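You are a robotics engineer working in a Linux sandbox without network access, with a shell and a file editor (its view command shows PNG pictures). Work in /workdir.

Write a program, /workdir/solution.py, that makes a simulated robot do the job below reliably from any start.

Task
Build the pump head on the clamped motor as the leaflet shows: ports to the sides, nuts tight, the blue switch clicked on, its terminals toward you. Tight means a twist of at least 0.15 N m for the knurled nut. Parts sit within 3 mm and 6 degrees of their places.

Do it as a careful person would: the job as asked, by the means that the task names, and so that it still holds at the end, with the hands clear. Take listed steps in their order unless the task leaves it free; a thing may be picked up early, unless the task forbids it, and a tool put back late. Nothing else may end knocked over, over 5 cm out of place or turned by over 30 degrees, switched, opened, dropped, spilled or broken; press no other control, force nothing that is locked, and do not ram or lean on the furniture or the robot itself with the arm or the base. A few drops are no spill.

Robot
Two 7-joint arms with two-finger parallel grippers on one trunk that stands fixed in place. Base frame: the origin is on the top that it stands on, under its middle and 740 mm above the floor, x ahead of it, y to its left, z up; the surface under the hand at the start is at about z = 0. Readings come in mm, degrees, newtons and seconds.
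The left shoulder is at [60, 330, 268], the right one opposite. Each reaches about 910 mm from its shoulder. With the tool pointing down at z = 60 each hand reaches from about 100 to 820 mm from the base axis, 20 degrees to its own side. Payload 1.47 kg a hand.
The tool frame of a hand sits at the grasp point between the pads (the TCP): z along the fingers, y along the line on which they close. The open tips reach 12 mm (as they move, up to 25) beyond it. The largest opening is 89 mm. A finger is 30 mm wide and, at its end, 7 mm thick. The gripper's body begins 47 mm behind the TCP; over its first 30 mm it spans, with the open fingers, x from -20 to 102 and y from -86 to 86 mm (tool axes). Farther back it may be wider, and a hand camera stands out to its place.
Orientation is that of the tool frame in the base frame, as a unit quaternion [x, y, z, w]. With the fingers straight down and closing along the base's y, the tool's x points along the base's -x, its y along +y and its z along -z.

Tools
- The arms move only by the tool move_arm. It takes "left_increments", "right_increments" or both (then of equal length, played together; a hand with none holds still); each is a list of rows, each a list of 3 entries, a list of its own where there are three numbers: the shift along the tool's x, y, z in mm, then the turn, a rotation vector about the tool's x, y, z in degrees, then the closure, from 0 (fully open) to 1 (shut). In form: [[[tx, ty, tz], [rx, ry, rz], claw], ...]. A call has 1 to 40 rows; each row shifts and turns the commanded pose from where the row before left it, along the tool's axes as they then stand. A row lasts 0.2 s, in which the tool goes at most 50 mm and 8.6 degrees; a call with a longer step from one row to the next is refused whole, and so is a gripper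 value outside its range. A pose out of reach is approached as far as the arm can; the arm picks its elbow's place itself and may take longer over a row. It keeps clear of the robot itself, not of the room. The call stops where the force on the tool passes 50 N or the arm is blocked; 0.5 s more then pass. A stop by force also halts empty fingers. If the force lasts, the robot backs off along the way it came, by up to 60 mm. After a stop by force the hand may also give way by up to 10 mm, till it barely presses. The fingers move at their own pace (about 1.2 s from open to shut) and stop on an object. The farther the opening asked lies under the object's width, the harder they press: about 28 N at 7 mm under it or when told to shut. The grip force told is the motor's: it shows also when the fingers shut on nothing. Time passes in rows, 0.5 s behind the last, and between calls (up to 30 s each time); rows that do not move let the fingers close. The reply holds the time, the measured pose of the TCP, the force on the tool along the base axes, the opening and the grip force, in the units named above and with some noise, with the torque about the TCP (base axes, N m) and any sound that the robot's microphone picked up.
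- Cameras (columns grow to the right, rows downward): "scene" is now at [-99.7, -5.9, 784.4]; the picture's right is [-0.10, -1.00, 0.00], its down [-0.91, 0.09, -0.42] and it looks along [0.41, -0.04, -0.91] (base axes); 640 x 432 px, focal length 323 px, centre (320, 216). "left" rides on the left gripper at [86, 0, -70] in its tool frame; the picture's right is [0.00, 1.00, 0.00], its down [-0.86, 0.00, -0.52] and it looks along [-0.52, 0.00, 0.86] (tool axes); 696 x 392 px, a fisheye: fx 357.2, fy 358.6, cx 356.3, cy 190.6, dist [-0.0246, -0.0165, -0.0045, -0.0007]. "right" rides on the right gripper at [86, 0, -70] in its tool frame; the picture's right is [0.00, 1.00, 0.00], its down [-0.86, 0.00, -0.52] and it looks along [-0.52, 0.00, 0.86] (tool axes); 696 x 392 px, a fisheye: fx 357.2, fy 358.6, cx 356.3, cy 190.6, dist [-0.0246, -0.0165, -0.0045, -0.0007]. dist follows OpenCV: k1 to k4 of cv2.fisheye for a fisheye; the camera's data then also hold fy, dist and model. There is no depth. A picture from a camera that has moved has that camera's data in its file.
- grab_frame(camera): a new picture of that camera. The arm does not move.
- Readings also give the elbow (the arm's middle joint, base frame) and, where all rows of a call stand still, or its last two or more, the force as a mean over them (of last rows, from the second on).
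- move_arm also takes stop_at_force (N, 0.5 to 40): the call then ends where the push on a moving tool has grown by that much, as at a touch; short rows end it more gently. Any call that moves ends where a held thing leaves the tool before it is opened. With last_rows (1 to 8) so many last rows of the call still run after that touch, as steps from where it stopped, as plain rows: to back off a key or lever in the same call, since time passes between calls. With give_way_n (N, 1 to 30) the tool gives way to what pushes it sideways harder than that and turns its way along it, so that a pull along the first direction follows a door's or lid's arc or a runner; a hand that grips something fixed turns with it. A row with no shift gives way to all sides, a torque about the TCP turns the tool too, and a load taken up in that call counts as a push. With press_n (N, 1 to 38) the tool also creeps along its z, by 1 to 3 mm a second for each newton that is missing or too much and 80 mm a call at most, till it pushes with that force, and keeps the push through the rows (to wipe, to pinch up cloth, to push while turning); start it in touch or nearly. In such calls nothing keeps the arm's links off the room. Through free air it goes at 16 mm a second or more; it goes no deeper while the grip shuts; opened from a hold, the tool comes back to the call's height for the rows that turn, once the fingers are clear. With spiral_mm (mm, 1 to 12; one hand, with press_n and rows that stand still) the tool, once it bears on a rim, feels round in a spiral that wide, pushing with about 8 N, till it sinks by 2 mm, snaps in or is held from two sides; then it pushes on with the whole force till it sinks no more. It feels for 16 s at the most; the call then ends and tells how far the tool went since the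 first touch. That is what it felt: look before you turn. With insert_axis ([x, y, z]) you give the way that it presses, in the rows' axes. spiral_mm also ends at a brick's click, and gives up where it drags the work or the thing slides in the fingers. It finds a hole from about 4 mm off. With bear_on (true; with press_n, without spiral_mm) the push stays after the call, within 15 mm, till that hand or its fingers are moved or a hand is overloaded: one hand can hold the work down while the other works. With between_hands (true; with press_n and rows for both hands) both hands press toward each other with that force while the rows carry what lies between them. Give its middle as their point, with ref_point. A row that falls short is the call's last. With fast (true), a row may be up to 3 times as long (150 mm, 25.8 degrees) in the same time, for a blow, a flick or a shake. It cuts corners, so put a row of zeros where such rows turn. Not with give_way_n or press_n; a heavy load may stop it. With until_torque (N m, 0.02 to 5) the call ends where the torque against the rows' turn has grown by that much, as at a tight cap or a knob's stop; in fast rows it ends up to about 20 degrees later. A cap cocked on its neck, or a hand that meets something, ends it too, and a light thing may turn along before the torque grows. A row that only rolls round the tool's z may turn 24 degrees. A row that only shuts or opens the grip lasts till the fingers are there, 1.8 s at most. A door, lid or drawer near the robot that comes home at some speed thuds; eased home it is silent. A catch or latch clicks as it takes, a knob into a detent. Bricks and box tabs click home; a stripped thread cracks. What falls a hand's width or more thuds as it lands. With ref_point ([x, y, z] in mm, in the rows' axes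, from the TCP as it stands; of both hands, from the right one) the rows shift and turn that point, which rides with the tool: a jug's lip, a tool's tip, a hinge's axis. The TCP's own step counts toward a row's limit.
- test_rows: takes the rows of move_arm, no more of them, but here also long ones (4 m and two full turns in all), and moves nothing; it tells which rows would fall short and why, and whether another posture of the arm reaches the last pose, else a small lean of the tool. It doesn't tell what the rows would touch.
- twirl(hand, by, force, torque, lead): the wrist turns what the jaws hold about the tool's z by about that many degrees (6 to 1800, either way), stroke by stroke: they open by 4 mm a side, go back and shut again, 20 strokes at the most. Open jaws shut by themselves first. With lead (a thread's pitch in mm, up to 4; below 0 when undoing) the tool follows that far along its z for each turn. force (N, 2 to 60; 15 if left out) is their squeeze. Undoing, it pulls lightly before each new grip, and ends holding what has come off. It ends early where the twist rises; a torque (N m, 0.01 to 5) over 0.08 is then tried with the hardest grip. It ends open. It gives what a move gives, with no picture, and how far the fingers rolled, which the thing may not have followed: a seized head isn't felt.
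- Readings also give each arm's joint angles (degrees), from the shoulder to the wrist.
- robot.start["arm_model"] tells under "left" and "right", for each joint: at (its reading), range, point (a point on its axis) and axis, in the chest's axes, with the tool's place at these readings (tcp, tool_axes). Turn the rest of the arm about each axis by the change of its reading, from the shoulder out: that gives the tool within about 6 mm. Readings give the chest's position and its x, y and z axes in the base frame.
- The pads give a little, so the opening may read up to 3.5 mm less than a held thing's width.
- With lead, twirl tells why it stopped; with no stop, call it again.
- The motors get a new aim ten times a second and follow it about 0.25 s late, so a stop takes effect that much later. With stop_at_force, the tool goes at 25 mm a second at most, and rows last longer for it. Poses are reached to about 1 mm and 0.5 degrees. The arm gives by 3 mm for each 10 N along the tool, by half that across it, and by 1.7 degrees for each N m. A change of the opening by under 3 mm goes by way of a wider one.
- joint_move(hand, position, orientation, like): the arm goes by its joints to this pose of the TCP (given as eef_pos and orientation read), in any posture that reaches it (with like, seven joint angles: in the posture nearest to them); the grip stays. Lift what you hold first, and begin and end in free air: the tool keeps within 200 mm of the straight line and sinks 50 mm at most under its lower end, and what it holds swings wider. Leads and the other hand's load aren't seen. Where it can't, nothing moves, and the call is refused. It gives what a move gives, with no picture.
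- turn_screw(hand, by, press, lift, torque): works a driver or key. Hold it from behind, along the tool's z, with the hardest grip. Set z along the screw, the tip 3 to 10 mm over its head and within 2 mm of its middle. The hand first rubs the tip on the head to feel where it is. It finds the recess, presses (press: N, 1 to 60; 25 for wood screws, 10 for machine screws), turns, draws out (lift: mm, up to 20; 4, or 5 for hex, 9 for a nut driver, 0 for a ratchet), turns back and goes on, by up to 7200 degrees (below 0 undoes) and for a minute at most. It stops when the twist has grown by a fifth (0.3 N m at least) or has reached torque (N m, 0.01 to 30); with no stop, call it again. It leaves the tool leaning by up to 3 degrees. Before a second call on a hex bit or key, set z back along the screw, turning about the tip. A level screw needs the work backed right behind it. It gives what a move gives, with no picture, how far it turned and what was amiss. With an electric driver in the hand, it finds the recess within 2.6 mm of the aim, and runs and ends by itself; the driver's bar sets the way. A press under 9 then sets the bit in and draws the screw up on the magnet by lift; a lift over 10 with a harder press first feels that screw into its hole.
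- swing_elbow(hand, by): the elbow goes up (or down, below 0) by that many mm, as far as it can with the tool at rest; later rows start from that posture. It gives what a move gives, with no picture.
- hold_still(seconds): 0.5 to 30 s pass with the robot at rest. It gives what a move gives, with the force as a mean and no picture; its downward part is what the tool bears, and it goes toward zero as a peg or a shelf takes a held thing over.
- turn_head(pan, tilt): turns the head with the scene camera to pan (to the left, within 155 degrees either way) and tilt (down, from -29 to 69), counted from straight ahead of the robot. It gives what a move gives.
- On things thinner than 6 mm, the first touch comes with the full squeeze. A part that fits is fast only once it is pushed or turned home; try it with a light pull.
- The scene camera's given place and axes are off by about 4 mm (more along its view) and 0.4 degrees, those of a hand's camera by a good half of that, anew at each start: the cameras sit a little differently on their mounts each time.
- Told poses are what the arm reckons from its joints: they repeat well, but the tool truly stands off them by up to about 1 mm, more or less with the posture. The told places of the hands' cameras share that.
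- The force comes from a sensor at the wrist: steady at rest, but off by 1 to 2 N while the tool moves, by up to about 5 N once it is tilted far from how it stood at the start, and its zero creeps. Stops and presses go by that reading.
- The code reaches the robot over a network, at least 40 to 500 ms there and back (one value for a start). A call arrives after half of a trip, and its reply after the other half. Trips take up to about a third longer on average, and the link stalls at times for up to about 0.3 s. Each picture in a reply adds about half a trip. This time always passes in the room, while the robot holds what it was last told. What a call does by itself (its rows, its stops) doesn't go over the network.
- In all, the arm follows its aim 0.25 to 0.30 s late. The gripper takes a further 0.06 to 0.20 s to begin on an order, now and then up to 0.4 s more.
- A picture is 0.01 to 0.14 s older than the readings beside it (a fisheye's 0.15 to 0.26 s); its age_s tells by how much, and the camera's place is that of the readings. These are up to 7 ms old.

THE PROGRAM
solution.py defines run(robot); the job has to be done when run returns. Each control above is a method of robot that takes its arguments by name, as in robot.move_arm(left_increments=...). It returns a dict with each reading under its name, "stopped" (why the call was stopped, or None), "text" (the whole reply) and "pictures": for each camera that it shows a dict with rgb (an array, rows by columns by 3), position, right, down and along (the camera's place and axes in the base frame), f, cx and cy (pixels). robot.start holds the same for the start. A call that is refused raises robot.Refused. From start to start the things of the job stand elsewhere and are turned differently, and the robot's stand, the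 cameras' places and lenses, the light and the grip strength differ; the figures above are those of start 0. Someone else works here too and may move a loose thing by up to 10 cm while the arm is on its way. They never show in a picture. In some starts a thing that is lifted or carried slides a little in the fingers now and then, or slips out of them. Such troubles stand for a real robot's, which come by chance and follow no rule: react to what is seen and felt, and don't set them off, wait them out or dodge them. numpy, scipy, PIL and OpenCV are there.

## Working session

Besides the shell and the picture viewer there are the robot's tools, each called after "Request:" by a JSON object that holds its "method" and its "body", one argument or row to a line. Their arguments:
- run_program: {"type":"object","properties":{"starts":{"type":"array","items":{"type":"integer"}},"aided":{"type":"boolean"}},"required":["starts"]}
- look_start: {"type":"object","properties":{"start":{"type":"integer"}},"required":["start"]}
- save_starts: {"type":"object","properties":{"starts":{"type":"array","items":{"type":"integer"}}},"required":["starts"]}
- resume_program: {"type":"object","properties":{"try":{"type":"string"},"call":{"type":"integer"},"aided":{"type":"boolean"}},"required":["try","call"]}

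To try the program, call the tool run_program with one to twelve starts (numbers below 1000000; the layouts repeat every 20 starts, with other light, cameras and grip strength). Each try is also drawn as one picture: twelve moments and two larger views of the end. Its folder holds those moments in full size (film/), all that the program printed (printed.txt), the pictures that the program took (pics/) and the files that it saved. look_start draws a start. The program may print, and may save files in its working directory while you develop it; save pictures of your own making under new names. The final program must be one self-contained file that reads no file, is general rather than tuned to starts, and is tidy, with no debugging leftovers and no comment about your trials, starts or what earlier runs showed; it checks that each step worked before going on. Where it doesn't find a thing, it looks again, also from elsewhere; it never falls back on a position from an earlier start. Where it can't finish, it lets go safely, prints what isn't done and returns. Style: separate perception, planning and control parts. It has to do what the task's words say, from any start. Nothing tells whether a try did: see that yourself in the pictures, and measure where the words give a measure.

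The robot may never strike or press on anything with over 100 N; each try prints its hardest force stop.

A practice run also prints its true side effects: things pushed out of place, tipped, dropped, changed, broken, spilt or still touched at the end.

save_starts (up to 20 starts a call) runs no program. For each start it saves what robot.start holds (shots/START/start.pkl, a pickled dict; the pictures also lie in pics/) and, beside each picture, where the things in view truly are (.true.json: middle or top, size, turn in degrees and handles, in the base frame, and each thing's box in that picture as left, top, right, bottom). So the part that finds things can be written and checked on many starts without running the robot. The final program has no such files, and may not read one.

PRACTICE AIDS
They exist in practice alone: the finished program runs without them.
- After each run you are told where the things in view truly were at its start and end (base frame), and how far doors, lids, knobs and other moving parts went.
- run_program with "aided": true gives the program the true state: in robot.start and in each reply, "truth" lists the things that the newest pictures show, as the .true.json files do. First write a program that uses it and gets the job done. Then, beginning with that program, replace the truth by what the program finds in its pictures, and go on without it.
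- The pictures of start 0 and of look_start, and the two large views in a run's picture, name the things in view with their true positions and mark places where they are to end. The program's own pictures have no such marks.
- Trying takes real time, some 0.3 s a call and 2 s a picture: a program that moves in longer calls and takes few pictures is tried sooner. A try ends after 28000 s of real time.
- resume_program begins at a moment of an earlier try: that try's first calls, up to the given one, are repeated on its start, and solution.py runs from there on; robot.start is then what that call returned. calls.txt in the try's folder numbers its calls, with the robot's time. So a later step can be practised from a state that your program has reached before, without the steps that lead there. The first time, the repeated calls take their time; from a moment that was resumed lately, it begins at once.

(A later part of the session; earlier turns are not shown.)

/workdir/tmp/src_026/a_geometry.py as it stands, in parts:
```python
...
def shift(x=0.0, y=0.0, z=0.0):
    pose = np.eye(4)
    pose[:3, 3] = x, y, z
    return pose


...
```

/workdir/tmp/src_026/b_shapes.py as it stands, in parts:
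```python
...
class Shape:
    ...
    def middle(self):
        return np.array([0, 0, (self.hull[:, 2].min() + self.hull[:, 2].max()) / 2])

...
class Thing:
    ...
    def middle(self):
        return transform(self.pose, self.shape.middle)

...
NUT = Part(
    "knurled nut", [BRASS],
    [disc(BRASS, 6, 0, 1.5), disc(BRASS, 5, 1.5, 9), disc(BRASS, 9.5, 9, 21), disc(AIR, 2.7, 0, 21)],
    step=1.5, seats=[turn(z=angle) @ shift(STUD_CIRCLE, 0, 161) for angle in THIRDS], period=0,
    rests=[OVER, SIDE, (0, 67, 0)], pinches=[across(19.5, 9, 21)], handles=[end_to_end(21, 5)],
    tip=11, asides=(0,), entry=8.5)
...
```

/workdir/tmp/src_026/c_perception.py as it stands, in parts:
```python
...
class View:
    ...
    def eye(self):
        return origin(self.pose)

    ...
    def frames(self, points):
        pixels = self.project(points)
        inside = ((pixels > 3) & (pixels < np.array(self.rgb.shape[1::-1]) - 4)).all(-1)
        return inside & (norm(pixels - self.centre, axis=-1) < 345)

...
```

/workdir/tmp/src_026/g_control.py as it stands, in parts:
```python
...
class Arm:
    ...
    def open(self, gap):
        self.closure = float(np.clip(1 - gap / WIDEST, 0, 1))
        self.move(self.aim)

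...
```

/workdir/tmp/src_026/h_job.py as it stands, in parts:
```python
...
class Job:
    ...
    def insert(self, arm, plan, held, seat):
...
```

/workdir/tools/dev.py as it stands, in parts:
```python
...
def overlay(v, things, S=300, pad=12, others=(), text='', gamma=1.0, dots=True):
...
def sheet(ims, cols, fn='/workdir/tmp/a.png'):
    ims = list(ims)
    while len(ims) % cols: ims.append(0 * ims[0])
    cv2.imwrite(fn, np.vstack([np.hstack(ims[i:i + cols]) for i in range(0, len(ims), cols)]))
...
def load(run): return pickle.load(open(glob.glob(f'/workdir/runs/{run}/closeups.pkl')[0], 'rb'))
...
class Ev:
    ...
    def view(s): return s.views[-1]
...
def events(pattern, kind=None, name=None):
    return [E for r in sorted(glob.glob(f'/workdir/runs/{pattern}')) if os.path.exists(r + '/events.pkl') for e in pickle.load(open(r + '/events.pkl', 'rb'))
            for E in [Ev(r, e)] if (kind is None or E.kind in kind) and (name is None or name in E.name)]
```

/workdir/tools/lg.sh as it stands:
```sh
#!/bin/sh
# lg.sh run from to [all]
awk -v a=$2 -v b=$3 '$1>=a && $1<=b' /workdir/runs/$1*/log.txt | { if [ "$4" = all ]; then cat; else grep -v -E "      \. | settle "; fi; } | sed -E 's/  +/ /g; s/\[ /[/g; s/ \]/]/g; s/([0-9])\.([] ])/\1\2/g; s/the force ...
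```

Request:
{"method": "run_program", "body": {
  "starts": [39,40,41,44,45,46,49,53,54,55],
  "aided": true
}}

```text
start 39: the program ran to its end; ended at 1504 s after 614 calls; force stops 0; side effects: none; picture: runs/026_start39/film.png
truly, at the start (base frame, mm): cam bearing middle [187.0, 128.0, 6.0], turned -45.0 degrees; drive housing middle [382.0, 99.0, 12.0], turned 146.0 degrees; pump diaphragm middle [110.0, 197.0, 6.0], turned -87.0 degrees; valve plate middle [349.0, 321.0, 6.0], turned -65.0 degrees; check valve middle [264.0, 2.0, 9.0], turned -36.0 degrees; check valve middle [446.0, -23.0, 9.0], turned -23.0 degrees; check valve middle [365.0, -310.0, 9.0], turned 39.0 degrees; head cover middle [328.0, -109.0, 12.0], turned -143.0 degrees; knurled nut middle [235.0, -248.0, 11.0], turned -23.0 degrees; knurled nut middle [472.0, -169.0, 11.0], turned -123.0 degrees; knurled nut middle [376.0, 5.0, 11.0], turned -3.0 degrees; pressure switch middle [358.0, -235.0, 13.0], turned 134.0 degrees; leaflet middle [600.0, 101.0, 133.0], turned -82.0 degrees
truly, at the end (base frame, mm): drive housing middle [296.0, 94.0, 116.0], turned 150.0 degrees; pump diaphragm middle [308.0, 100.0, 125.0], turned -90.0 degrees; valve plate middle [307.0, 100.0, 137.0], turned -90.0 degrees; head cover middle [308.0, 100.0, 155.0], turned -90.0 degrees; knurled nut middle [282.0, 70.0, 171.0], turned -42.0 degrees; knurled nut middle [282.0, 130.0, 171.0], turned -101.0 degrees; knurled nut middle [335.0, 100.0, 171.0], turned -9.0 degrees; pressure switch middle [295.0, 100.0, 174.0], turned -90.0 degrees
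The pump head is built.

start 40: the program ran to its end; ended at 1614 s after 658 calls; force stops 0; side effects: none; picture: runs/026_start40/film.png
truly, at the start (base frame, mm): cam bearing middle [101.0, -18.0, 6.0], turned 143.0 degrees; drive housing middle [204.0, 135.0, 12.0], turned -158.0 degrees; pump diaphragm middle [173.0, 268.0, 6.0], turned -128.0 degrees; valve plate middle [310.0, 276.0, 6.0], turned 47.0 degrees; check valve middle [302.0, -425.0, 9.0], turned 67.0 degrees; check valve middle [225.0, -105.0, 9.0], turned 86.0 degrees; check valve middle [317.0, -191.0, 9.0], turned -58.0 degrees; head cover middle [200.0, -203.0, 12.0], turned -49.0 degrees; knurled nut middle [397.0, -333.0, 11.0], turned -174.0 degrees; knurled nut middle [237.0, -356.0, 11.0], turned -78.0 degrees; knurled nut middle [428.0, -249.0, 11.0], turned -178.0 degrees; pressure switch middle [332.0, 74.0, 13.0], turned 25.0 degrees; leaflet middle [512.0, 3.0, 133.0], turned -98.0 degrees
truly, at the end (base frame, mm): drive housing middle [196.0, -7.0, 116.0], turned 150.0 degrees; pump diaphragm middle [207.0, 0.0, 125.0], turned -90.0 degrees; valve plate middle [196.0, 7.0, 137.0], turned 30.0 degrees; head cover middle [207.0, 0.0, 155.0], turned -90.0 degrees; knurled nut middle [182.0, 30.0, 171.0], turned -128.0 degrees; knurled nut middle [183.0, -30.0, 171.0], turned 56.0 degrees; knurled nut middle [235.0, 0.0, 171.0], turned -129.0 degrees; pressure switch middle [195.0, 0.0, 174.0], turned -90.0 degrees; diaphragms carton middle [590.0, 480.0, 40.0], turned -87.0 degrees; check valves carton middle [600.0, -500.0, 30.0], turned -94.0 degrees
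The pump head is built.

start 41: the program ran to its end; ended at 1411 s after 583 calls; force stops 0; side effects: none; picture: runs/026_start41/film.png
truly, at the start (base frame, mm): cam bearing middle [197.0, 170.0, 6.0], turned -38.0 degrees; drive housing middle [217.0, 290.0, 12.0], turned -9.0 degrees; pump diaphragm middle [406.0, 257.0, 6.0], turned 77.0 degrees; valve plate middle [268.0, 401.0, 6.0], turned 125.0 degrees; check valve middle [440.0, 80.0, 9.0], turned 68.0 degrees; check valve middle [121.0, -82.0, 9.0], turned -45.0 degrees; check valve middle [445.0, 6.0, 9.0], turned 16.0 degrees; head cover middle [167.0, 52.0, 12.0], turned -103.0 degrees; knurled nut middle [316.0, -179.0, 11.0], turned -24.0 degrees; knurled nut middle [75.0, -207.0, 11.0], turned -94.0 degrees; knurled nut middle [271.0, -66.0, 11.0], turned 89.0 degrees; pressure switch middle [243.0, -208.0, 13.0], turned 12.0 degrees; leaflet middle [583.0, 147.0, 133.0], turned -92.0 degrees
truly, at the end (base frame, mm): drive housing middle [297.0, 157.0, 116.0], turned 30.0 degrees; pump diaphragm middle [297.0, 157.0, 125.0], turned 30.0 degrees; valve plate middle [296.0, 157.0, 137.0], turned 30.0 degrees; head cover middle [308.0, 150.0, 155.0], turned -89.0 degrees; knurled nut middle [282.0, 180.0, 171.0], turned -20.0 degrees; knurled nut middle [282.0, 120.0, 171.0], turned -175.0 degrees; knurled nut middle [335.0, 150.0, 171.0], turned 98.0 degrees; pressure switch middle [296.0, 150.0, 174.0], turned -90.0 degrees; leaflet middle [583.0, 147.0, 133.0], turned -92.0 degrees
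The pump head is built.

start 44: the program ran to its end; ended at 1598 s after 619 calls; force stops 0; side effects: none; picture: runs/026_start44/film.png
truly, at the start (base frame, mm): cam bearing middle [401.0, 66.0, 6.0], turned -123.0 degrees; drive housing middle [299.0, 303.0, 12.0], turned 141.0 degrees; pump diaphragm middle [49.0, 213.0, 6.0], turned 121.0 degrees; valve plate middle [302.0, 523.0, 6.0], turned -125.0 degrees; check valve middle [412.0, 11.0, 9.0], turned -38.0 degrees; check valve middle [370.0, -243.0, 9.0], turned -17.0 degrees; check valve middle [402.0, -185.0, 9.0], turned 104.0 degrees; head cover middle [294.0, -151.0, 12.0], turned -35.0 degrees; knurled nut middle [32.0, -130.0, 11.0], turned -179.0 degrees; knurled nut middle [53.0, -87.0, 11.0], turned -143.0 degrees; knurled nut middle [277.0, 54.0, 11.0], turned 72.0 degrees; pressure switch middle [125.0, -123.0, 13.0], turned -107.0 degrees; leaflet middle [563.0, 161.0, 133.0], turned -84.0 degrees
truly, at the end (base frame, mm): drive housing middle [246.0, 144.0, 116.0], turned 150.0 degrees; pump diaphragm middle [257.0, 150.0, 125.0], turned -90.0 degrees; valve plate middle [246.0, 143.0, 137.0], turned 150.0 degrees; head cover middle [257.0, 150.0, 155.0], turned -90.0 degrees; knurled nut middle [232.0, 180.0, 171.0], turned -148.0 degrees; knurled nut middle [285.0, 150.0, 171.0], turned -45.0 degrees; knurled nut middle [232.0, 120.0, 171.0], turned -38.0 degrees; pressure switch middle [245.0, 150.0, 174.0], turned -90.0 degrees; leaflet middle [563.0, 161.0, 133.0], turned -84.0 degrees; check valves carton middle [650.0, -350.0, 30.0], turned -94.0 degrees
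The pump head is built.

start 45: the program ran to its end; ended at 1536 s after 605 calls; force stops 0; side effects: none; picture: runs/026_start45/film.png
truly, at the start (base frame, mm): cam bearing middle [319.0, -155.0, 6.0], turned 66.0 degrees; drive housing middle [211.0, 63.0, 12.0], turned -48.0 degrees; pump diaphragm middle [367.0, 222.0, 6.0], turned 142.0 degrees; valve plate middle [509.0, 217.0, 6.0], turned 136.0 degrees; check valve middle [303.0, 78.0, 9.0], turned -85.0 degrees; check valve middle [184.0, -312.0, 9.0], turned -82.0 degrees; check valve middle [287.0, -202.0, 9.0], turned 28.0 degrees; head cover middle [398.0, -453.0, 12.0], turned -80.0 degrees; knurled nut middle [113.0, -95.0, 11.0], turned -157.0 degrees; knurled nut middle [197.0, -184.0, 11.0], turned 110.0 degrees; knurled nut middle [470.0, -282.0, 11.0], turned -58.0 degrees; pressure switch middle [265.0, -508.0, 13.0], turned -57.0 degrees; leaflet middle [623.0, -102.0, 133.0], turned -94.0 degrees
truly, at the end (base frame, mm): drive housing middle [308.0, -50.0, 116.0], turned -90.0 degrees; pump diaphragm middle [296.0, -56.0, 125.0], turned 150.0 degrees; valve plate middle [296.0, -56.0, 137.0], turned 150.0 degrees; head cover middle [308.0, -50.0, 155.0], turned -90.0 degrees; knurled nut middle [283.0, -80.0, 171.0], turned 139.0 degrees; knurled nut middle [335.0, -50.0, 171.0], turned 115.0 degrees; knurled nut middle [283.0, -20.0, 171.0], turned -26.0 degrees; pressure switch middle [295.0, -50.0, 174.0], turned -90.0 degrees
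The pump head is built.

start 46: the program ran to its end; ended at 1343 s after 544 calls; force stops 0; side effects: none; picture: runs/026_start46/film.png
truly, at the start (base frame, mm): cam bearing middle [165.0, 11.0, 6.0], turned 177.0 degrees; drive housing middle [232.0, 321.0, 12.0], turned 45.0 degrees; pump diaphragm middle [394.0, 187.0, 6.0], turned 129.0 degrees; valve plate middle [409.0, 362.0, 6.0], turned -66.0 degrees; check valve middle [242.0, -105.0, 9.0], turned -137.0 degrees; check valve middle [299.0, 166.0, 9.0], turned 84.0 degrees; check valve middle [315.0, -53.0, 9.0], turned 6.0 degrees; head cover middle [501.0, -157.0, 12.0], turned -6.0 degrees; knurled nut middle [254.0, -228.0, 11.0], turned -6.0 degrees; knurled nut middle [366.0, -73.0, 11.0], turned -87.0 degrees; knurled nut middle [281.0, -144.0, 11.0], turned -54.0 degrees; pressure switch middle [108.0, -122.0, 13.0], turned 156.0 degrees; leaflet middle [591.0, 130.0, 133.0], turned -93.0 degrees
truly, at the end (base frame, mm): drive housing middle [308.0, 50.0, 116.0], turned -90.0 degrees; pump diaphragm middle [296.0, 43.0, 125.0], turned 150.0 degrees; valve plate middle [307.0, 50.0, 137.0], turned -90.0 degrees; head cover middle [307.0, 50.0, 155.0], turned -90.0 degrees; knurled nut middle [283.0, 20.0, 171.0], turned -13.0 degrees; knurled nut middle [335.0, 50.0, 171.0], turned -48.0 degrees; knurled nut middle [283.0, 80.0, 171.0], turned -66.0 degrees; pressure switch middle [295.0, 50.0, 174.0], turned -90.0 degrees
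The pump head is built.

start 49: the program ran to its end; ended at 1431 s after 612 calls; force stops 0; side effects: none; picture: runs/026_start49/film.png
truly, at the start (base frame, mm): cam bearing middle [462.0, 162.0, 6.0], turned -123.0 degrees; drive housing middle [445.0, 5.0, 12.0], turned -53.0 degrees; pump diaphragm middle [205.0, 129.0, 6.0], turned -178.0 degrees; valve plate middle [265.0, 309.0, 6.0], turned -40.0 degrees; check valve middle [38.0, -227.0, 9.0], turned -77.0 degrees; check valve middle [407.0, -308.0, 9.0], turned 56.0 degrees; check valve middle [189.0, -434.0, 9.0], turned 179.0 degrees; head cover middle [98.0, -141.0, 12.0], turned 25.0 degrees; knurled nut middle [365.0, -282.0, 11.0], turned -35.0 degrees; knurled nut middle [386.0, -174.0, 11.0], turned -32.0 degrees; knurled nut middle [208.0, -293.0, 11.0], turned -40.0 degrees; pressure switch middle [311.0, -198.0, 13.0], turned -105.0 degrees; leaflet middle [611.0, 28.0, 133.0], turned -89.0 degrees
truly, at the end (base frame, mm): drive housing middle [308.0, -50.0, 116.0], turned -90.0 degrees; pump diaphragm middle [296.0, -56.0, 125.0], turned 150.0 degrees; valve plate middle [308.0, -50.0, 137.0], turned -90.0 degrees; head cover middle [308.0, -50.0, 155.0], turned -90.0 degrees; knurled nut middle [283.0, -20.0, 171.0], turned -17.0 degrees; knurled nut middle [335.0, -50.0, 171.0], turned -12.0 degrees; knurled nut middle [283.0, -80.0, 171.0], turned -103.0 degrees; pressure switch middle [296.0, -50.0, 174.0], turned -90.0 degrees
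The pump head is built.

start 53: the program ran to its end; ended at 1956 s after 1128 calls; force stops 0; side effects: none; picture: runs/026_start53/film.png
truly, at the start (base frame, mm): cam bearing middle [310.0, 144.0, 6.0], turned 81.0 degrees; drive housing middle [108.0, 187.0, 12.0], turned -166.0 degrees; pump diaphragm middle [230.0, 184.0, 6.0], turned -107.0 degrees; valve plate middle [477.0, 199.0, 6.0], turned 5.0 degrees; check valve middle [298.0, -406.0, 9.0], turned 115.0 degrees; check valve middle [411.0, -118.0, 9.0], turned 123.0 degrees; check valve middle [241.0, -314.0, 9.0], turned 38.0 degrees; head cover middle [180.0, -76.0, 12.0], turned -51.0 degrees; knurled nut middle [336.0, -408.0, 11.0], turned 9.0 degrees; knurled nut middle [414.0, 1.0, 11.0], turned 136.0 degrees; knurled nut middle [158.0, -359.0, 11.0], turned 31.0 degrees; pressure switch middle [343.0, -153.0, 13.0], turned 56.0 degrees; leaflet middle [599.0, -87.0, 133.0], turned -87.0 degrees
truly, at the end (base frame, mm): drive housing middle [308.0, 1.0, 116.0], turned -90.0 degrees; pump diaphragm middle [308.0, 0.0, 125.0], turned -90.0 degrees; valve plate middle [297.0, 7.0, 137.0], turned 30.0 degrees; head cover middle [308.0, 1.0, 155.0], turned -90.0 degrees; knurled nut middle [335.0, 0.0, 171.0], turned 141.0 degrees; knurled nut middle [282.0, 30.0, 171.0], turned 139.0 degrees; pressure switch middle [343.0, -153.0, 13.0], turned 56.0 degrees
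Stopped, as a knurled nut can't be found. Not fitted: knurled nut, pressure switch.

start 54: the program ran to its end; ended at 1332 s after 591 calls; force stops 0; side effects: none; picture: runs/026_start54/film.png
truly, at the start (base frame, mm): cam bearing middle [380.0, 283.0, 6.0], turned -102.0 degrees; drive housing middle [334.0, 181.0, 12.0], turned -167.0 degrees; pump diaphragm middle [148.0, 172.0, 6.0], turned 175.0 degrees; valve plate middle [371.0, 362.0, 6.0], turned -178.0 degrees; check valve middle [377.0, -405.0, 9.0], turned 46.0 degrees; check valve middle [458.0, -170.0, 9.0], turned 164.0 degrees; check valve middle [292.0, -204.0, 9.0], turned 179.0 degrees; head cover middle [124.0, -84.0, 12.0], turned -8.0 degrees; knurled nut middle [139.0, -266.0, 11.0], turned 147.0 degrees; knurled nut middle [433.0, -331.0, 11.0], turned 132.0 degrees; knurled nut middle [416.0, 4.0, 11.0], turned 61.0 degrees; pressure switch middle [260.0, -129.0, 13.0], turned 177.0 degrees; leaflet middle [592.0, 42.0, 133.0], turned -87.0 degrees
truly, at the end (base frame, mm): drive housing middle [296.0, 43.0, 116.0], turned 150.0 degrees; pump diaphragm middle [297.0, 43.0, 125.0], turned 150.0 degrees; valve plate middle [296.0, 43.0, 137.0], turned 150.0 degrees; head cover middle [308.0, 50.0, 155.0], turned -90.0 degrees; knurled nut middle [283.0, 20.0, 171.0], turned 67.0 degrees; knurled nut middle [283.0, 80.0, 171.0], turned 155.0 degrees; knurled nut middle [335.0, 50.0, 171.0], turned 78.0 degrees; pressure switch middle [296.0, 50.0, 174.0], turned -90.0 degrees
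The pump head is built.

start 55: the program ran to its end; ended at 1459 s after 645 calls; force stops 0; side effects: none; picture: runs/026_start55/film.png
truly, at the start (base frame, mm): cam bearing middle [122.0, 215.0, 6.0], turned 6.0 degrees; drive housing middle [103.0, -88.0, 12.0], turned -107.0 degrees; pump diaphragm middle [391.0, 71.0, 6.0], turned -152.0 degrees; valve plate middle [361.0, 243.0, 6.0], turned -17.0 degrees; check valve middle [434.0, -361.0, 9.0], turned 45.0 degrees; check valve middle [344.0, -107.0, 9.0], turned -1.0 degrees; check valve middle [316.0, -369.0, 9.0], turned -179.0 degrees; head cover middle [312.0, -228.0, 12.0], turned -101.0 degrees; knurled nut middle [78.0, -432.0, 11.0], turned -162.0 degrees; knurled nut middle [77.0, -225.0, 11.0], turned -172.0 degrees; knurled nut middle [390.0, -299.0, 11.0], turned 100.0 degrees; pressure switch middle [371.0, -510.0, 13.0], turned -98.0 degrees; leaflet middle [571.0, -127.0, 133.0], turned -88.0 degrees
truly, at the end (base frame, mm): drive housing middle [258.0, -100.0, 116.0], turned -89.0 degrees; pump diaphragm middle [247.0, -106.0, 125.0], turned 150.0 degrees; valve plate middle [258.0, -100.0, 137.0], turned -90.0 degrees; check valve middle [257.0, -88.0, 144.0], turned 119.0 degrees; check valve middle [235.0, -100.0, 144.0], turned 13.0 degrees; check valve middle [258.0, -113.0, 144.0], turned -120.0 degrees; head cover middle [258.0, -100.0, 155.0], turned -89.0 degrees; knurled nut middle [233.0, -130.0, 171.0], turned 0.0 degrees; knurled nut middle [233.0, -70.0, 171.0], turned 79.0 degrees; knurled nut middle [285.0, -100.0, 171.0], turned 94.0 degrees; pressure switch middle [245.0, -100.0, 174.0], turned -89.0 degrees; diaphragms carton middle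 [640.0, 380.0, 40.0], turned -87.0 degrees; leaflet middle [571.0, -127.0, 133.0], turned -88.0 degrees
The pump head is built.
```

```bash
cd /workdir; grep -c MISHAP runs/026*/log.txt | tr '\n' ' '; echo; W=200 tools/lg.sh 026_start53 90 110 | grep found; W=220 tools/lg.sh 026_start53 100 1200 | grep -E "nut|MISHAP|TEST" | tail -40
```

```text
runs/026_start39/log.txt:1 runs/026_start40/log.txt:3 runs/026_start41/log.txt:1 runs/026_start44/log.txt:1 runs/026_start45/log.txt:2 runs/026_start46/log.txt:0 runs/026_start49/log.txt:1 runs/026_start53/log.txt:6 runs/026_start54/log.txt:1 runs/026_start55/log.txt:1 
 524 960.2 on_seat knurled nut None e 0.04 c 0.00 | TRUE [51.5 -30.2 -0.5] yaw -129.0 tilt 0 z 161.0
 532 974.7 on_seat knurled nut None e 0.02 c 0.00 | TRUE [51.5 -30.2 -0.5] yaw -129.0 tilt 0 z 161.0
 672 1151.1 found knurled nut [764.3 -404.8 5.5] yaw -154.6 tilt 67.0 | TRUE [-729.6 408 0.4] yaw 58.0 tilt 90 z -4.0
 674 1151.1 PLAN knurled nut [159.2 -359.7 10.5] tilt 0 right REGRASP w 19.5 [108 -16 33 15 -0 25] > [281 -19 33 79 -0 25]
 680 1161.5 identify knurled nut [159.2 -359.7 0] -> [159.1 -359.6 0] yaw -0.8 tilt 0.0 e 0.60 c 0.76 0.69 | TRUE [-1.1 0.6 0.5] yaw 121.0 tilt 0 z 0.0
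 686 1171.0 follow knurled nut d [-0.8 -0.8 0.4] r [0.2 0 -0] e 0.50 c 0.56 0.50 n 118 yaw -0.8 | TRUE [-0.3 0.4 0.1] yaw 121.0 tilt 0 z 0.0
 693 1183.5 found knurled nut [322.7 -426.3 0] yaw 1.5 tilt 0.0 | TRUE [-0.7 0.3 0.5] yaw -177.0 tilt 0 z 0.0
 695 1183.5 PLAN knurled nut [322.7 -426.3 10.5] tilt 0 right mount w 19.5 [280 -20 36 97 -0 -0] > [424 58 197 107 -0 -0]
 699 1188.4 identify knurled nut [322.7 -426.3 0] -> [322.6 -426.7 0] yaw 1.3 tilt 0.0 e 0.68 c 0.92 0.88 | TRUE [-0.6 0.7 0.5] yaw -177.0 tilt 0 z 0.0
 705 1197.8 follow knurled nut d [0.3 -0.1 0.6] r [0.9 1.4 -0] e 0.63 c 0.87 0.82 n 92 yaw 1.3 | TRUE [-0.8 0.9 -0.1] yaw -178.0 tilt 0 z 0.0
 706 1201.8 MISHAP row 16: the held thing left the tool; the commanded pose is now the measured one
 727 1234.3 found knurled nut [389 -260.1 0] yaw 0.0 tilt 0.0 | TRUE [-1 0.1 0.5] yaw -142.0 tilt 0 z 0.0
 729 1234.3 PLAN knurled nut [389 -260.1 10.5] tilt 0 right mount w 19.5 [336 12 36 108 -0 -0] > [424 58 197 107 -0 -0]
 735 1242.5 identify knurled nut [389 -260.1 0] -> [389.4 -260.5 0] yaw 1.3 tilt 0.0 e 0.60 c 0.94 0.89 | TRUE [-1.4 0.5 0.5] yaw -142.0 tilt 0 z 0.0
 741 1251.9 follow knurled nut d [0.1 -0.3 0.3] r [0.9 1.5 0] e 0.61 c 0.87 0.80 n 101 yaw 1.3 | TRUE [-0.5 0.8 0.2] yaw -142.0 tilt 0 z 0.0
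 746 1259.2 follow knurled nut d [0.1 0 0.3] r [-0.1 -1 0] e 0.63 c 0.89 0.78 n 99 yaw 46.8 | TRUE [-1.4 0.2 -0.1] yaw -96.0 tilt 0 z 175.0
 777 1441.7 on_seat knurled nut d [0 -0.1 0.1] r [0.1 -0.8 -0] e 0.63 c 0.87 | TRUE [-1.5 -0.2 -0.5] yaw -131.0 tilt 0 z 161.0
 777 1441.7 found knurled nut [283.7 30.1 161.1] yaw 120.1 tilt 0.8 | TRUE [-1.5 -0.1 -0.6] yaw -131.0 tilt 0 z 161.0
 777 1441.7 BUILT knurled nut
 777 1441.7 MISHAP it can't be reached
 802 1477.6 found knurled nut [766.2 -405.1 9.5] yaw -167.1 tilt 90.0 | TRUE [-729.9 406.4 0.5] yaw 58.0 tilt 90 z -4.0
 802 1477.6 MISHAP it can't be reached
 826 1511.1 on_seat knurled nut None e 0.07 c 0.06 | TRUE [51.3 30.4 -0.5] yaw -129.0 tilt 0 z 161.0
 834 1530.1 on_seat knurled nut None e 0.08 c 0.05 | TRUE [51.3 30.4 -0.5] yaw -129.0 tilt 0 z 161.0
 839 1541.7 on_seat knurled nut None e 0.15 c 0.00 | TRUE [51.3 30.4 -0.5] yaw -129.0 tilt 0 z 161.0
 847 1556.4 on_seat knurled nut None e 0.13 c 0.00 | TRUE [51.3 30.4 -0.5] yaw -129.0 tilt 0 z 161.0
 852 1562.5 on_seat knurled nut None e 0.04 c 0.00 | TRUE [51.3 30.4 -0.5] yaw -129.0 tilt 0 z 161.0
 857 1571.4 on_seat knurled nut None e 0.03 c 0.00 | TRUE [51.3 30.4 -0.5] yaw -129.0 tilt 0 z 161.0
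 865 1586.8 on_seat knurled nut None e 0.06 c 0.00 | TRUE [51.3 30.4 -0.5] yaw -129.0 tilt 0 z 161.0
 886 1616.3 on_seat knurled nut None e 0.07 c 0.00 | TRUE [51.3 30.4 -0.5] yaw -129.0 tilt 0 z 161.0
 975 1728.4 found knurled nut [764.2 -404.2 5.5] yaw -153.7 tilt 67.0 | TRUE [-729.5 407.5 0.4] yaw 58.0 tilt 90 z -4.0
 975 1728.4 MISHAP it can't be reached
 999 1762.5 on_seat knurled nut None e 0.08 c 0.06 | TRUE [51.3 30.4 -0.5] yaw -129.0 tilt 0 z 161.0
1007 1781.3 on_seat knurled nut None e 0.11 c 0.04 | TRUE [51.3 30.4 -0.5] yaw -129.0 tilt 0 z 161.0
1012 1793.3 on_seat knurled nut None e 0.14 c 0.00 | TRUE [51.3 30.4 -0.5] yaw -129.0 tilt 0 z 161.0
1020 1807.9 on_seat knurled nut None e 0.13 c 0.00 | TRUE [51.3 30.4 -0.5] yaw -129.0 tilt 0 z 161.0
1025 1814.1 on_seat knurled nut None e 0.05 c 0.00 | TRUE [51.3 30.4 -0.5] yaw -129.0 tilt 0 z 161.0
1030 1823.3 on_seat knurled nut None e 0.04 c 0.00 | TRUE [51.3 30.4 -0.5] yaw -129.0 tilt 0 z 161.0
1038 1838.8 on_seat knurled nut None e 0.05 c 0.00 | TRUE [51.3 30.4 -0.5] yaw -129.0 tilt 0 z 161.0
1059 1868.1 on_seat knurled nut None e 0.07 c 0.00 | TRUE [51.3 30.4 -0.5] yaw -129.0 tilt 0 z 161.0
```

```bash
cd /workdir; W=220 tools/lg.sh 026_start53 60 520 | grep -E "nut|MISHAP|TEST" | cut -c1-200| tail -24; grep -h MISHAP runs/026*/log.txt | cut -c1-110
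```

```text
 114 136.5 found knurled nut [416.2 0.9 0] yaw 2.2 tilt 0.0 
 114 136.5 found knurled nut [338.2 -408.8 0] yaw 1.7 tilt 0.0 
 114 136.5 found knurled nut [159.2 -359.7 0] yaw -1.4 tilt 0.0 
 213 323.9 MISHAP the fingers missed it
 400 609.5 PLAN knurled nut [416.2 0.9 10.5] tilt 0 right mount w 19.5 [486 43 36 94 -0 -0] > [430 50 197 115 -0 -0]
 406 619.5 identify knurled nut [416.2 0.9 0] -> [415.1 0.3 0] yaw -1.6 tilt 0.0 e 0.70 c 0.92 0.87 | TRUE [-1.1 0.7 0.5] yaw -134.0 tilt 0 z 0.0
 412 629.1 follow knurled nut d [0.3 0 0.6] r [0.5 0.6 -0] e 0.69 c 0.87 0.79 n 96 yaw -1.6 | TRUE [-1.4 0.6 -0.1] yaw -134.0 tilt 0 z 0.0
 417 635.3 follow knurled nut d [0.1 -0 0] r [-0.2 -0.6 0] e 0.63 c 0.93 0.91 n 97 yaw 26.2 | TRUE [-1.9 0.1 -0.4] yaw -106.0 tilt 0 z 174.0
 449 816.9 on_seat knurled nut d [0.4 -0.3 -0.6] r [-0.6 -0.1 0] e 0.74 c 0.94 | TRUE [-1.1 -0 -0.5] yaw -129.0 tilt 0 z 161.0
 449 816.9 found knurled nut [336.5 -0.4 160.4] yaw 0.1 tilt 0.6 | TRUE [-1.5 0.3 0.1] yaw -129.0 tilt 0 z 161.0
 449 816.9 BUILT knurled nut
 451 816.9 PLAN knurled nut [337 -408.9 10.5] tilt 0 right mount w 19.5 [288 -16 36 106 -0 -0] > [424 58 197 107 -0 -0]
 457 827.8 identify knurled nut [337 -408.9 0] -> [337.1 -409.1 0] yaw 1.4 tilt 0.0 e 0.66 c 0.93 0.89 | TRUE [-1.1 1.1 0.5] yaw 99.0 tilt 0 z 0.0
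 463 837.3 follow knurled nut d [0.5 0.1 0.7] r [0.6 1.7 0] e 0.59 c 0.91 0.85 n 103 yaw 1.4 | TRUE [-0.6 1.1 -0.2] yaw 100.0 tilt 0 z 0.0
 464 842.5 MISHAP row 22: the held thing left the tool; the commanded pose is now the measured one
 480 873.1 on_seat knurled nut None e 0.07 c 0.05 | TRUE [51.5 -30.2 -0.5] yaw -129.0 tilt 0 z 161.0
 490 894.1 on_seat knurled nut None e 0.07 c 0.07 | TRUE [51.5 -30.2 -0.5] yaw -129.0 tilt 0 z 161.0
 495 905.8 on_seat knurled nut None e 0.05 c 0.00 | TRUE [51.5 -30.2 -0.5] yaw -129.0 tilt 0 z 161.0
 503 920.5 on_seat knurled nut None e 0.09 c 0.01 | TRUE [51.5 -30.2 -0.5] yaw -129.0 tilt 0 z 161.0
 508 929.1 on_seat knurled nut None e 0.10 c 0.01 | TRUE [51.5 -30.2 -0.5] yaw -129.0 tilt 0 z 161.0
 516 944.0 on_seat knurled nut None e 0.17 c 0.00 | TRUE [51.5 -30.2 -0.5] yaw -129.0 tilt 0 z 161.0
 159  290.2 MISHAP stopped in row 9 (left hand): the held thing left the tool; the commanded pose is now the m
 134  228.7 MISHAP there is no free way for the hand
 135  232.3 MISHAP there is no free way for the hand
 211  375.9 MISHAP stopped in row 8 (left hand): the held thing left the tool; the commanded pose is now the m
 540 1329.4 MISHAP stopped in row 15 (right hand): the held thing left the tool; the commanded pose is now the
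 365  719.2 MISHAP stopped in row 8 (left hand): the held thing left the tool; the commanded pose is now the m
 135  243.5 MISHAP stopped in row 8 (right hand): the held thing left the tool; the commanded pose is now the 
 271  491.4 MISHAP the fingers missed it
 194  319.9 MISHAP it has slid in the fingers
 213  323.9 MISHAP the fingers missed it
 464  842.5 MISHAP stopped in row 22 (right hand): the held thing left the tool; the commanded pose is now the
 706 1201.8 MISHAP stopped in row 16 (right hand): the held thing left the tool; the commanded pose is now the
 777 1441.7 MISHAP it can't be reached
 802 1477.6 MISHAP it can't be reached
 975 1728.4 MISHAP it can't be reached
 166  244.5 MISHAP the fingers missed it
 508 1121.1 MISHAP stopped in row 9 (right hand): the held thing left the tool; the commanded pose is now the 
```

```bash
cd /workdir; W=220 tools/lg.sh 026_start53 462 470 all | cut -c1-200; sed -n 1,80p tools/dev.py; python3 - <<'EOF'
import pickle
E=pickle.load(open('runs/026_start53/events.pkl','rb'))
for e in E:
    if e['n']>464 and e['n']<700 and e['kind']=='search':
        t=[t for t in e['truth'] or [] if t['name']=='knurled nut' and abs(t['centre'][0])<100]
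        if t: print(e['n'],e['views'][0][:2],t[0]['centre'],t[0].get('box'), t[0]['tilt'])
EOF
```

```text
 462 837.3 . mv 1 r [337.1, -410.0, 35.5] F [0.0, 0.1, 0.0] gap 19.5 
 463 837.3 follow knurled nut d [0.5 0.1 0.7] r [0.6 1.7 0] e 0.59 c 0.91 0.85 n 103 yaw 1.4 | TRUE [-0.6 1.1 -0.2] yaw 100.0 tilt 0 z 0.0
 464 842.5 . mv 23 r [313.1, -5.3, 236.6] F [-0.4, 0.5, -0.1] gap 0.0 heard: thud row 22: the held thing left the tool
 464 842.5 MISHAP row 22: the held thing left the tool; the commanded pose is now the measured one
 465 845.0 . hold_still 2 l [332.1, 428.9, 320.3] F [-0.1, -0.1, -0.2] gap 75.1 
 466 850.9 . mv 26 r [330.3, -431.1, 319.5] F [-0.2, 0.0, -0.3] gap 0.0 
 467 851.6 . mv 1 r [330.2, -431.0, 319.4] F [0.2, 0.3, -0.4] gap 0.0 
 468 852.6 . joint_move r [332.9, -429.4, 319.4] F [0.0, 0.1, -0.2] gap 0.0 
 470 853.5 . mv 1 r [332.9, -429.3, 319.4] F [0.1, 0.0, -0.2] gap 0.0 
import glob, pickle, time, sys, os
_src = ''.join(open(f).read() for f in sorted(glob.glob('/workdir/src/[a-z]_*.py')))
open('/workdir/tmp/_all.py', 'w').write(_src)
exec(compile(_src, '/workdir/tmp/_all.py', 'exec'))
np.set_printoptions(suppress=True, precision=2, linewidth=170)
NAMES = {'cam bearing': CAM, 'drive housing': HOUSING, 'pump diaphragm': DIAPHRAGM, 'valve plate': PLATE, 'check valve': VALVE, 'head cover': COVER, 'knurled nut': NUT, 'pressure switch': SWITCH}
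OFF = {HOUSING: 7.75, DIAPHRAGM: 7.75, PLATE: 7.75, COVER: 7.75, SWITCH: -4.5}
def true_thing(t):
    p = NAMES[t['name']]
    return Thing(p, shift(t['centre'][0], t['centre'][1], t['foot_top_z'][0]) @ turn(z=t['yaw'] + 90) @ shift(-OFF.get(p, 0)))
def overlay(v, things, S=300, pad=12, others=(), text='', gamma=1.0, dots=True):
    things = things if isinstance(things, list) else [things]
    uv = v.project(things[0].hull); lo = uv.min(0) - pad; hi = uv.max(0) + pad; c = (lo + hi) / 2; k = S / (hi - lo).max()
    A = np.array([[k, 0, S / 2 - k * c[0]], [0, k, S / 2 - k * c[1]]]); im = cv2.warpAffine(np.ascontiguousarray(v.rgb[..., ::-1]), A, (S, S), flags=cv2.INTER_CUBIC)
    im = (255 * (im / 255.) ** gamma).astype(np.uint8)
    for t in things if dots else []:
        for p in v.project(outline(v, t, others)[0]) @ A[:, :2].T + A[:, 2]: cv2.circle(im, (int(p[0] * 16), int(p[1] * 16)), 12, (255, 255, 0), -1, cv2.LINE_AA, 4)
    cv2.putText(im, text, (2, 13), 0, .45, (0, 255, 255))
    return im
def sheet(ims, cols, fn='/workdir/tmp/a.png'):
    ims = list(ims)
    while len(ims) % cols: ims.append(0 * ims[0])
    cv2.imwrite(fn, np.vstack([np.hstack(ims[i:i + cols]) for i in range(0, len(ims), cols)]))
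def pose_str(T): return f'{np.round(origin(T), 2)} yaw {bearing(T[:3, 0]):.1f} tilt {tilt(T):.1f}'
def load(run): return pickle.load(open(glob.glob(f'/workdir/runs/{run}/closeups.pkl')[0], 'rb'))
def hand_view(p, r, mount=None):
    v = View(p, mount or Mount())
    if p.get('dist') is not None: v.blinds = [Thing(finger_shape(r[r['side'] + '_finger_gap']), v.told @ inv(CAMERA_IN_TOOL))]
    return v
import json, functools
PARTS = {p.name: p for p in LEAFLET_ORDER}
@functools.cache
def stack_shape(n):
    b = Bench(Thing(MOTOR, shift()), [])
    for _ in range(n): b.loose.append(None); b.build_in(None)
    return b.stack.shape
def ev_thing(t, built):
    n, pose = t
    return Thing(PARTS.get(n) or (stack_shape(built) if n == 'STACK' else CARTONS[int(n[-1])] if n.startswith('CARTON') else globals()[n]), pose)
@functools.cache
def run_pics(run):
    calls = [int(l.split()[0]) for l in open(run + '/calls.txt') if 'grab_frame' in l]
    files = sorted((f[:-4] for f in glob.glob(run + '/pics/*.png') if '/000_' not in f), key=lambda f: int(f.split('/')[-1].split('_')[0]))
    return dict(zip(calls, files))
def run_view(run, n, side, err=np.eye(4), gap=None):
    f = run_pics(run)[n - 1]; p = json.load(open(f + '.json')); p['rgb'] = cv2.imread(f + '.png')[..., ::-1]
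    m = Mount(); m.error = err; v = View(p, m); v.gap = gap
    if gap is not None: v.blinds.append(Thing(finger_shape(gap), v.tool))
    return v
class Ev:
    def __init__(s, run, e): s.run, s.e, s.kind, s.n, s.name, s.built = run, e, e['kind'], e['n'], e['thing'][0], e['built']; s.tag = run.split('/')[-1].replace('_start', ':') + f':{s.n}'
    def views(s): return [run_view(s.run, *v) for v in s.e['views']]
    @property
    def view(s): return s.views[-1]
    def thing(s): return ev_thing(s.e['thing'], s.built)
    def others(s): return [ev_thing(t, s.built) for t in s.e['others']]
    def result(s): return s.e['result'] and ev_thing(s.e['result'], s.built)
    def truth(s):
        T = [t for t in s.e['truth'] or [] if NAMES.get(t['name']) is s.thing.shape and norm(s.thing.middle - t['centre']) < 22]
        return min(T, key=lambda t: norm(s.thing.middle - t['centre']), default=None)
    @property
    def stage(s):
        if s.kind != 'follow': return s.kind
        return 'grip' if s.thing.middle[2] < 60 else 'hover' if norm(s.thing.middle - origin(s.view.tool)) < 45 else 'seated'
def events(pattern, kind=None, name=None):
    return [E for r in sorted(glob.glob(f'/workdir/runs/{pattern}')) if os.path.exists(r + '/events.pkl') for e in pickle.load(open(r + '/events.pkl', 'rb'))
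            for E in [Ev(r, e)] if (kind is None or E.kind in kind) and (name is None or name in E.name)]
475 (476, 'right') [26.0, -1.0, 10.0] None 90
480 (481, 'right') [26.0, -1.0, 10.0] None 90
490 (491, 'left') [26.0, -1.0, 10.0] None 90
495 (496, 'left') [26.0, -1.0, 10.0] None 90
503 (504, 'right') [26.0, -1.0, 10.0] None 90
508 (509, 'right') [26.0, -1.0, 10.0] None 90
516 (517, 'left') [26.0, -1.0, 10.0] None 90
524 (525, 'right') [26.0, -1.0, 10.0] None 90
532 (533, 'left') [26.0, -1.0, 10.0] None 90
540 (541, 'right') [26.0, -1.0, 10.0] None 90
548 (549, 'left') [26.0, -1.0, 10.0] None 90
556 (557, 'right') [26.0, -1.0, 10.0] None 90
564 (565, 'left') [26.0, -1.0, 10.0] None 90
572 (573, 'right') [26.0, -1.0, 10.0] None 90
577 (578, 'right') [26.0, -1.0, 10.0] None 90
585 (586, 'left') [26.0, -1.0, 10.0] None 90
590 (591, 'left') [26.0, -1.0, 10.0] None 90
598 (599, 'right') [26.0, -1.0, 10.0] None 90
606 (607, 'left') [26.0, -1.0, 10.0] None 90
614 (615, 'right') [26.0, -1.0, 10.0] None 90
622 (623, 'left') [26.0, -1.0, 10.0] None 90
630 (631, 'right') [26.0, -1.0, 10.0] None 90
635 (636, 'right') [26.0, -1.0, 10.0] None 90
643 (644, 'left') [26.0, -1.0, 10.0] None 90
648 (649, 'left') [26.0, -1.0, 10.0] None 90
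656 (657, 'right') [26.0, -1.0, 10.0] None 90
664 (665, 'left') [26.0, -1.0, 10.0] None 90
672 (673, 'right') [26.0, -1.0, 10.0] None 90
693 (694, 'right') [26.0, -1.0, 10.0] None 90
```

```bash
cd /workdir; cat > tmp/v1.py <<'EOF'
import sys; sys.path.insert(0,'/workdir/tools')
from dev import *
ims=[]; t=Thing(NUT,shift(26,-1,0))
Es=[E for E in events('026_start53','search') if E.n>464 and E.n<700 and E.view.frames(t.middle[None])[0]]
Es.sort(key=lambda E:norm(E.view.eye-t.middle))
for E in Es[:8]:
    ims.append(overlay(E.view,t,S=300,pad=60,text=f'{E.n} {E.view.eye.round()}',gamma=0.7,dots=False))
sheet(ims,4)
EOF
OMP_NUM_THREADS=1 python3 tmp/v1.py
```

```text
(no output)
```

View /workdir/tmp/a.png

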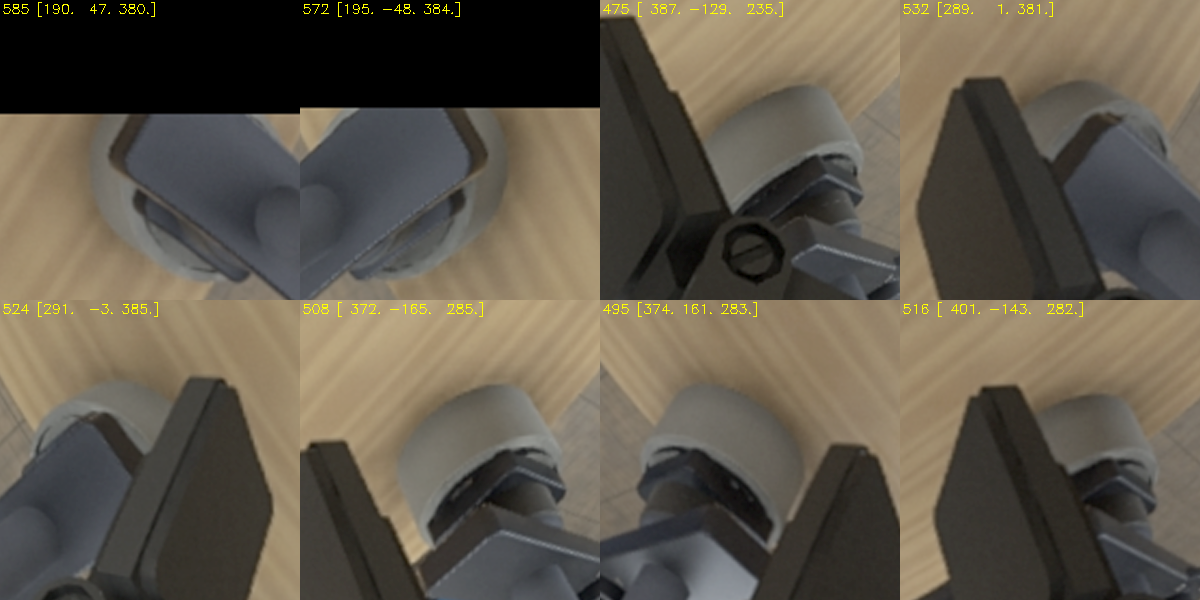

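```bash
cd /workdir; W=210 tools/lg.sh 026_start40 115 175 | grep -v "found .* $" | head -24; echo; W=210 tools/lg.sh 026_start40 131 142 all| grep "\. "; echo;  W=210 tools/lg.sh 026_start49 180 215; echo; W=210 tools/lg.sh 026_start45 258 273; echo; W=210 tools/lg.sh 026_start53 200 215; echo; W=210 tools/lg.sh 026_start54 154 168
```

```text
 116 163.9 PLAN cam bearing [103.3 -18.2 6] tilt 0 right REGRASP w 30 [315 82 29 -115 -0 10] > [380 -20 29 -80 -0 10]
 122 209.0 stack d [0.7 -0.3 0.9] r [0 0 0] e 0.43
 122 209.0 on_seat cam bearing None e 0.07 c 0.63 | TRUE [-97.7 -16.9 -106] yaw -127.0 tilt 0 z 0.0
 122 209.0 identify cam bearing [103.3 -18.2 0] -> [100.4 -17.5 0] yaw -129.6 tilt 0.0 e 0.54 c 0.69 0.99 | TRUE [0.6 -0.5 0] yaw -127.0 tilt 0 z 0.0
 124 209.0 PLAN cam bearing [100.4 -17.5 6] tilt 0 right REGRASP w 30 [315 83 29 -107 -0 10] > [380 -20 29 -80 -0 10]
 128 217.4 stack d [0.6 -0.3 1.1] r [0 0 0.1] e 0.43
 128 217.4 on_seat cam bearing None e 0.07 c 0.61 | TRUE [-97.7 -16.9 -106] yaw -127.0 tilt 0 z 0.0
 128 217.4 identify cam bearing [100.4 -17.5 0] -> [100.3 -17.5 0] yaw -131.5 tilt 0.0 e 0.52 c 0.69 0.99 | TRUE [0.7 -0.5 0] yaw -127.0 tilt 0 z 0.0
 134 228.7 follow cam bearing d [0.1 0.6 1.2] r [-0.7 -0.6 2.2] e 0.57 c 0.61 0.66 n 362 yaw -129.3 | TRUE [1.6 -1.1 -1.2] yaw -127.0 tilt 0 z 0.0
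 134 228.7 MISHAP there is no free way for the hand
 135 232.3 MISHAP there is no free way for the hand
 148 255.4 stack d [0.6 0.3 0.3] r [0 0 0] e 0.53
 148 255.4 on_seat cam bearing None e 0.08 c 0.58 | TRUE [-96.7 -16.9 -106] yaw -130.0 tilt 0 z 0.0
 148 255.4 found cam bearing [100.8 -17 0] yaw -126.8 tilt 0.0 | TRUE [1.2 -1 0] yaw -130.0 tilt 0 z 0.0
 153 270.8 PLAN cam bearing [100.8 -17 6] tilt 0 left REGRASP w 30 [351 -83 29 61 -0 10] > [281 21 29 79 -0 10]
 159 283.3 stack d [0.7 -0.2 0.4] r [0 0 1] e 0.34
 159 283.3 on_seat cam bearing None e 0.08 c 0.61 | TRUE [-96.7 -16.9 -106] yaw -130.0 tilt 0 z 0.0
 159 283.3 identify cam bearing [100.8 -17 0] -> [101.9 -18.1 0] yaw -130.7 tilt 0.0 e 0.47 c 0.68 0.99 | TRUE [0.1 0.1 0] yaw -130.0 tilt 0 z 0.0
 165 294.6 follow cam bearing d [-0.6 -0.3 0.8] r [-0.7 -0.5 -1.1] e 0.64 c 0.59 0.68 n 354 yaw -131.9 | TRUE [0.7 0.4 -0.8] yaw -131.0 tilt 0 z 0.0
 172 310.4 found cam bearing [321.9 426.5 0] yaw -14.2 tilt 0.0 | TRUE [1.1 -0.5 0] yaw -4.0 tilt 0 z 0.0
 174 310.4 PLAN cam bearing [321.9 426.5 6] tilt 0 left mount w 30 [286 19 28 -33 -0 -0] > [362 -66 134 66 -0 -0]

 131 226.1 . mv 22 6 r [99.1, -17.2, 27.9] F [0.1, 0.3, 0.2] gap 43.9 
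 132 227.7 . mv 1 r [99.4, -17.2, 27.8] F [0.1, 0.5, 0.7] gap 29.6 
 133 228.7 . mv 1 r [99.4, -17.2, 27.8] F [0.1, 0.6, 0.2] gap 29.6 
 135 232.3 . hold_still 2 l [332.8, 428.8, 319.7] F [0.5, 0.6, -0.2] gap 88.9 
 136 233.5 . mv 9 5 r [99.5, -17.3, 27.5] F [0.0, 0.5, 0.2] gap 29.1 row 2: TOUCH
 137 234.8 . mv 1 r [99.5, -17.2, 27.6] F [0.2, 0.5, 0.1] gap 37.7 
 138 236.6 . mv 5 r [109.8, -22.1, 91.9] F [0.3, 0.5, -0.1] gap 37.7 
 139 242.8 . mv 26 r [332.1, -429.5, 319.7] F [0.0, 0.5, 0.1] gap 37.7 
 140 243.8 . mv 1 r [332.3, -429.2, 319.5] F [0.0, 0.5, -0.1] gap 37.7 
 141 244.9 . joint_move r [332.5, -429.1, 319.8] F [-0.1, 0.7, -0.1] gap 37.7 

 183 300.5 identify diaphragm [204.2 136.5 0] -> [204.4 137.1 0] yaw 32.1 tilt 0.0 e 0.76 c 1.00 0.99 | TRUE [0.3 -0.4 0] yaw -88.0 tilt 0 z 0.0
 189 311.6 follow diaphragm d [-0.1 -0.9 1.3] r [-0.5 0.3 0.1] e 0.79 c 1.00 0.99 n 271 yaw 32.2 | TRUE [-0.7 0.6 -1.3] yaw -88.0 tilt 0 z 0.0
 194 319.9 follow diaphragm d [-0 0.1 -0.1] r [0.1 -0.1 -0] e 0.71 c 0.99 0.99 n 271 yaw 0.0 | TRUE [-0.4 0.5 -0.8] yaw -120.0 tilt 1 z 165.0
 194 319.9 stack d [1.2 0.9 -0.3] r [0 0 -0] e 0.59
 194 319.9 MISHAP it has slid in the fingers
 202 334.6 found diaphragm [204.2 137.1 0] yaw 31.5 tilt 0.0 | TRUE [-0.5 -0.3 0] yaw -88.0 tilt 0 z 0.0
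 207 341.5 PLAN diaphragm [204.2 137.1 6] tilt 0 left mount w 69.5 [247 -54 24 56 -0 -0] > [453 -59 149 29 -0 -0]
 211 348.3 identify diaphragm [204.2 137.1 0] -> [204.2 137 0] yaw 31.7 tilt 0.0 e 0.74 c 1.00 0.99 | TRUE [-0.5 -0.3 0] yaw -88.0 tilt 0 z 0.0

 261 474.7 identify check valve [302.5 77 0] -> [302.8 77 0] yaw 0.1 tilt 0.0 e 0.63 c 0.94 0.98 | TRUE [0.2 1 0] yaw 5.0 tilt 0 z 0.0
 267 486.3 follow check valve d [-0.7 -0.7 -0] r [-0 0 -0] e 0.10 c 0.00 0.00 n 14 yaw 0.1 | TRUE [93 -9.3 0] yaw 6.0 tilt 0 z 0.0
 271 491.4 identify check valve [302.8 77 0] -> None
 271 491.4 found check valve [395.6 66 0] yaw 0.4 tilt 0.0 | TRUE [-0.6 1 0] yaw 6.0 tilt 0 z 0.0
 271 491.4 MISHAP the fingers missed it

 203 308.4 identify diaphragm [222.8 186.2 0] -> [223.6 186.5 0] yaw 103.3 tilt 0.0 e 0.77 c 1.00 0.99 | TRUE [-1 -0.3 0] yaw -17.0 tilt 0 z 0.0
 209 318.9 follow diaphragm d [-3 1.5 -0] r [0 0.2 12.1] e 0.10 c 0.00 -0.22 n 184 yaw 115.4 | TRUE [-38.2 -39.7 -0] yaw -5.0 tilt 0 z 0.0
 213 323.9 identify diaphragm [223.6 186.5 0] -> None
 213 323.9 found diaphragm [170.7 142.6 0] yaw 115.5 tilt 0.0 | TRUE [-0.4 -0 0] yaw -5.0 tilt 0 z 0.0
 213 323.9 MISHAP the fingers missed it

 157 229.9 identify drive housing [332.5 188.1 0] -> [331.9 189 0] yaw 43.3 tilt 0.0 e 0.80 c 0.56 0.55 | TRUE [0.4 -0.5 0] yaw -77.0 tilt 0 z 0.0
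 162 239.7 follow drive housing d [-7.5 1.1 -0] r [-0.4 0.4 12] e 0.09 c 0.10 0.09 n 138 yaw 55.3 | TRUE [83.2 39.5 0.1] yaw -80.0 tilt 0 z 0.0
 166 244.5 identify drive housing [331.9 189 0] -> None
 166 244.5 found drive housing [410.2 244.5 0] yaw 40.0 tilt 0.0 | TRUE [0.4 -0.9 0] yaw -80.0 tilt 0 z 0.0
 166 244.5 MISHAP the fingers missed it
```

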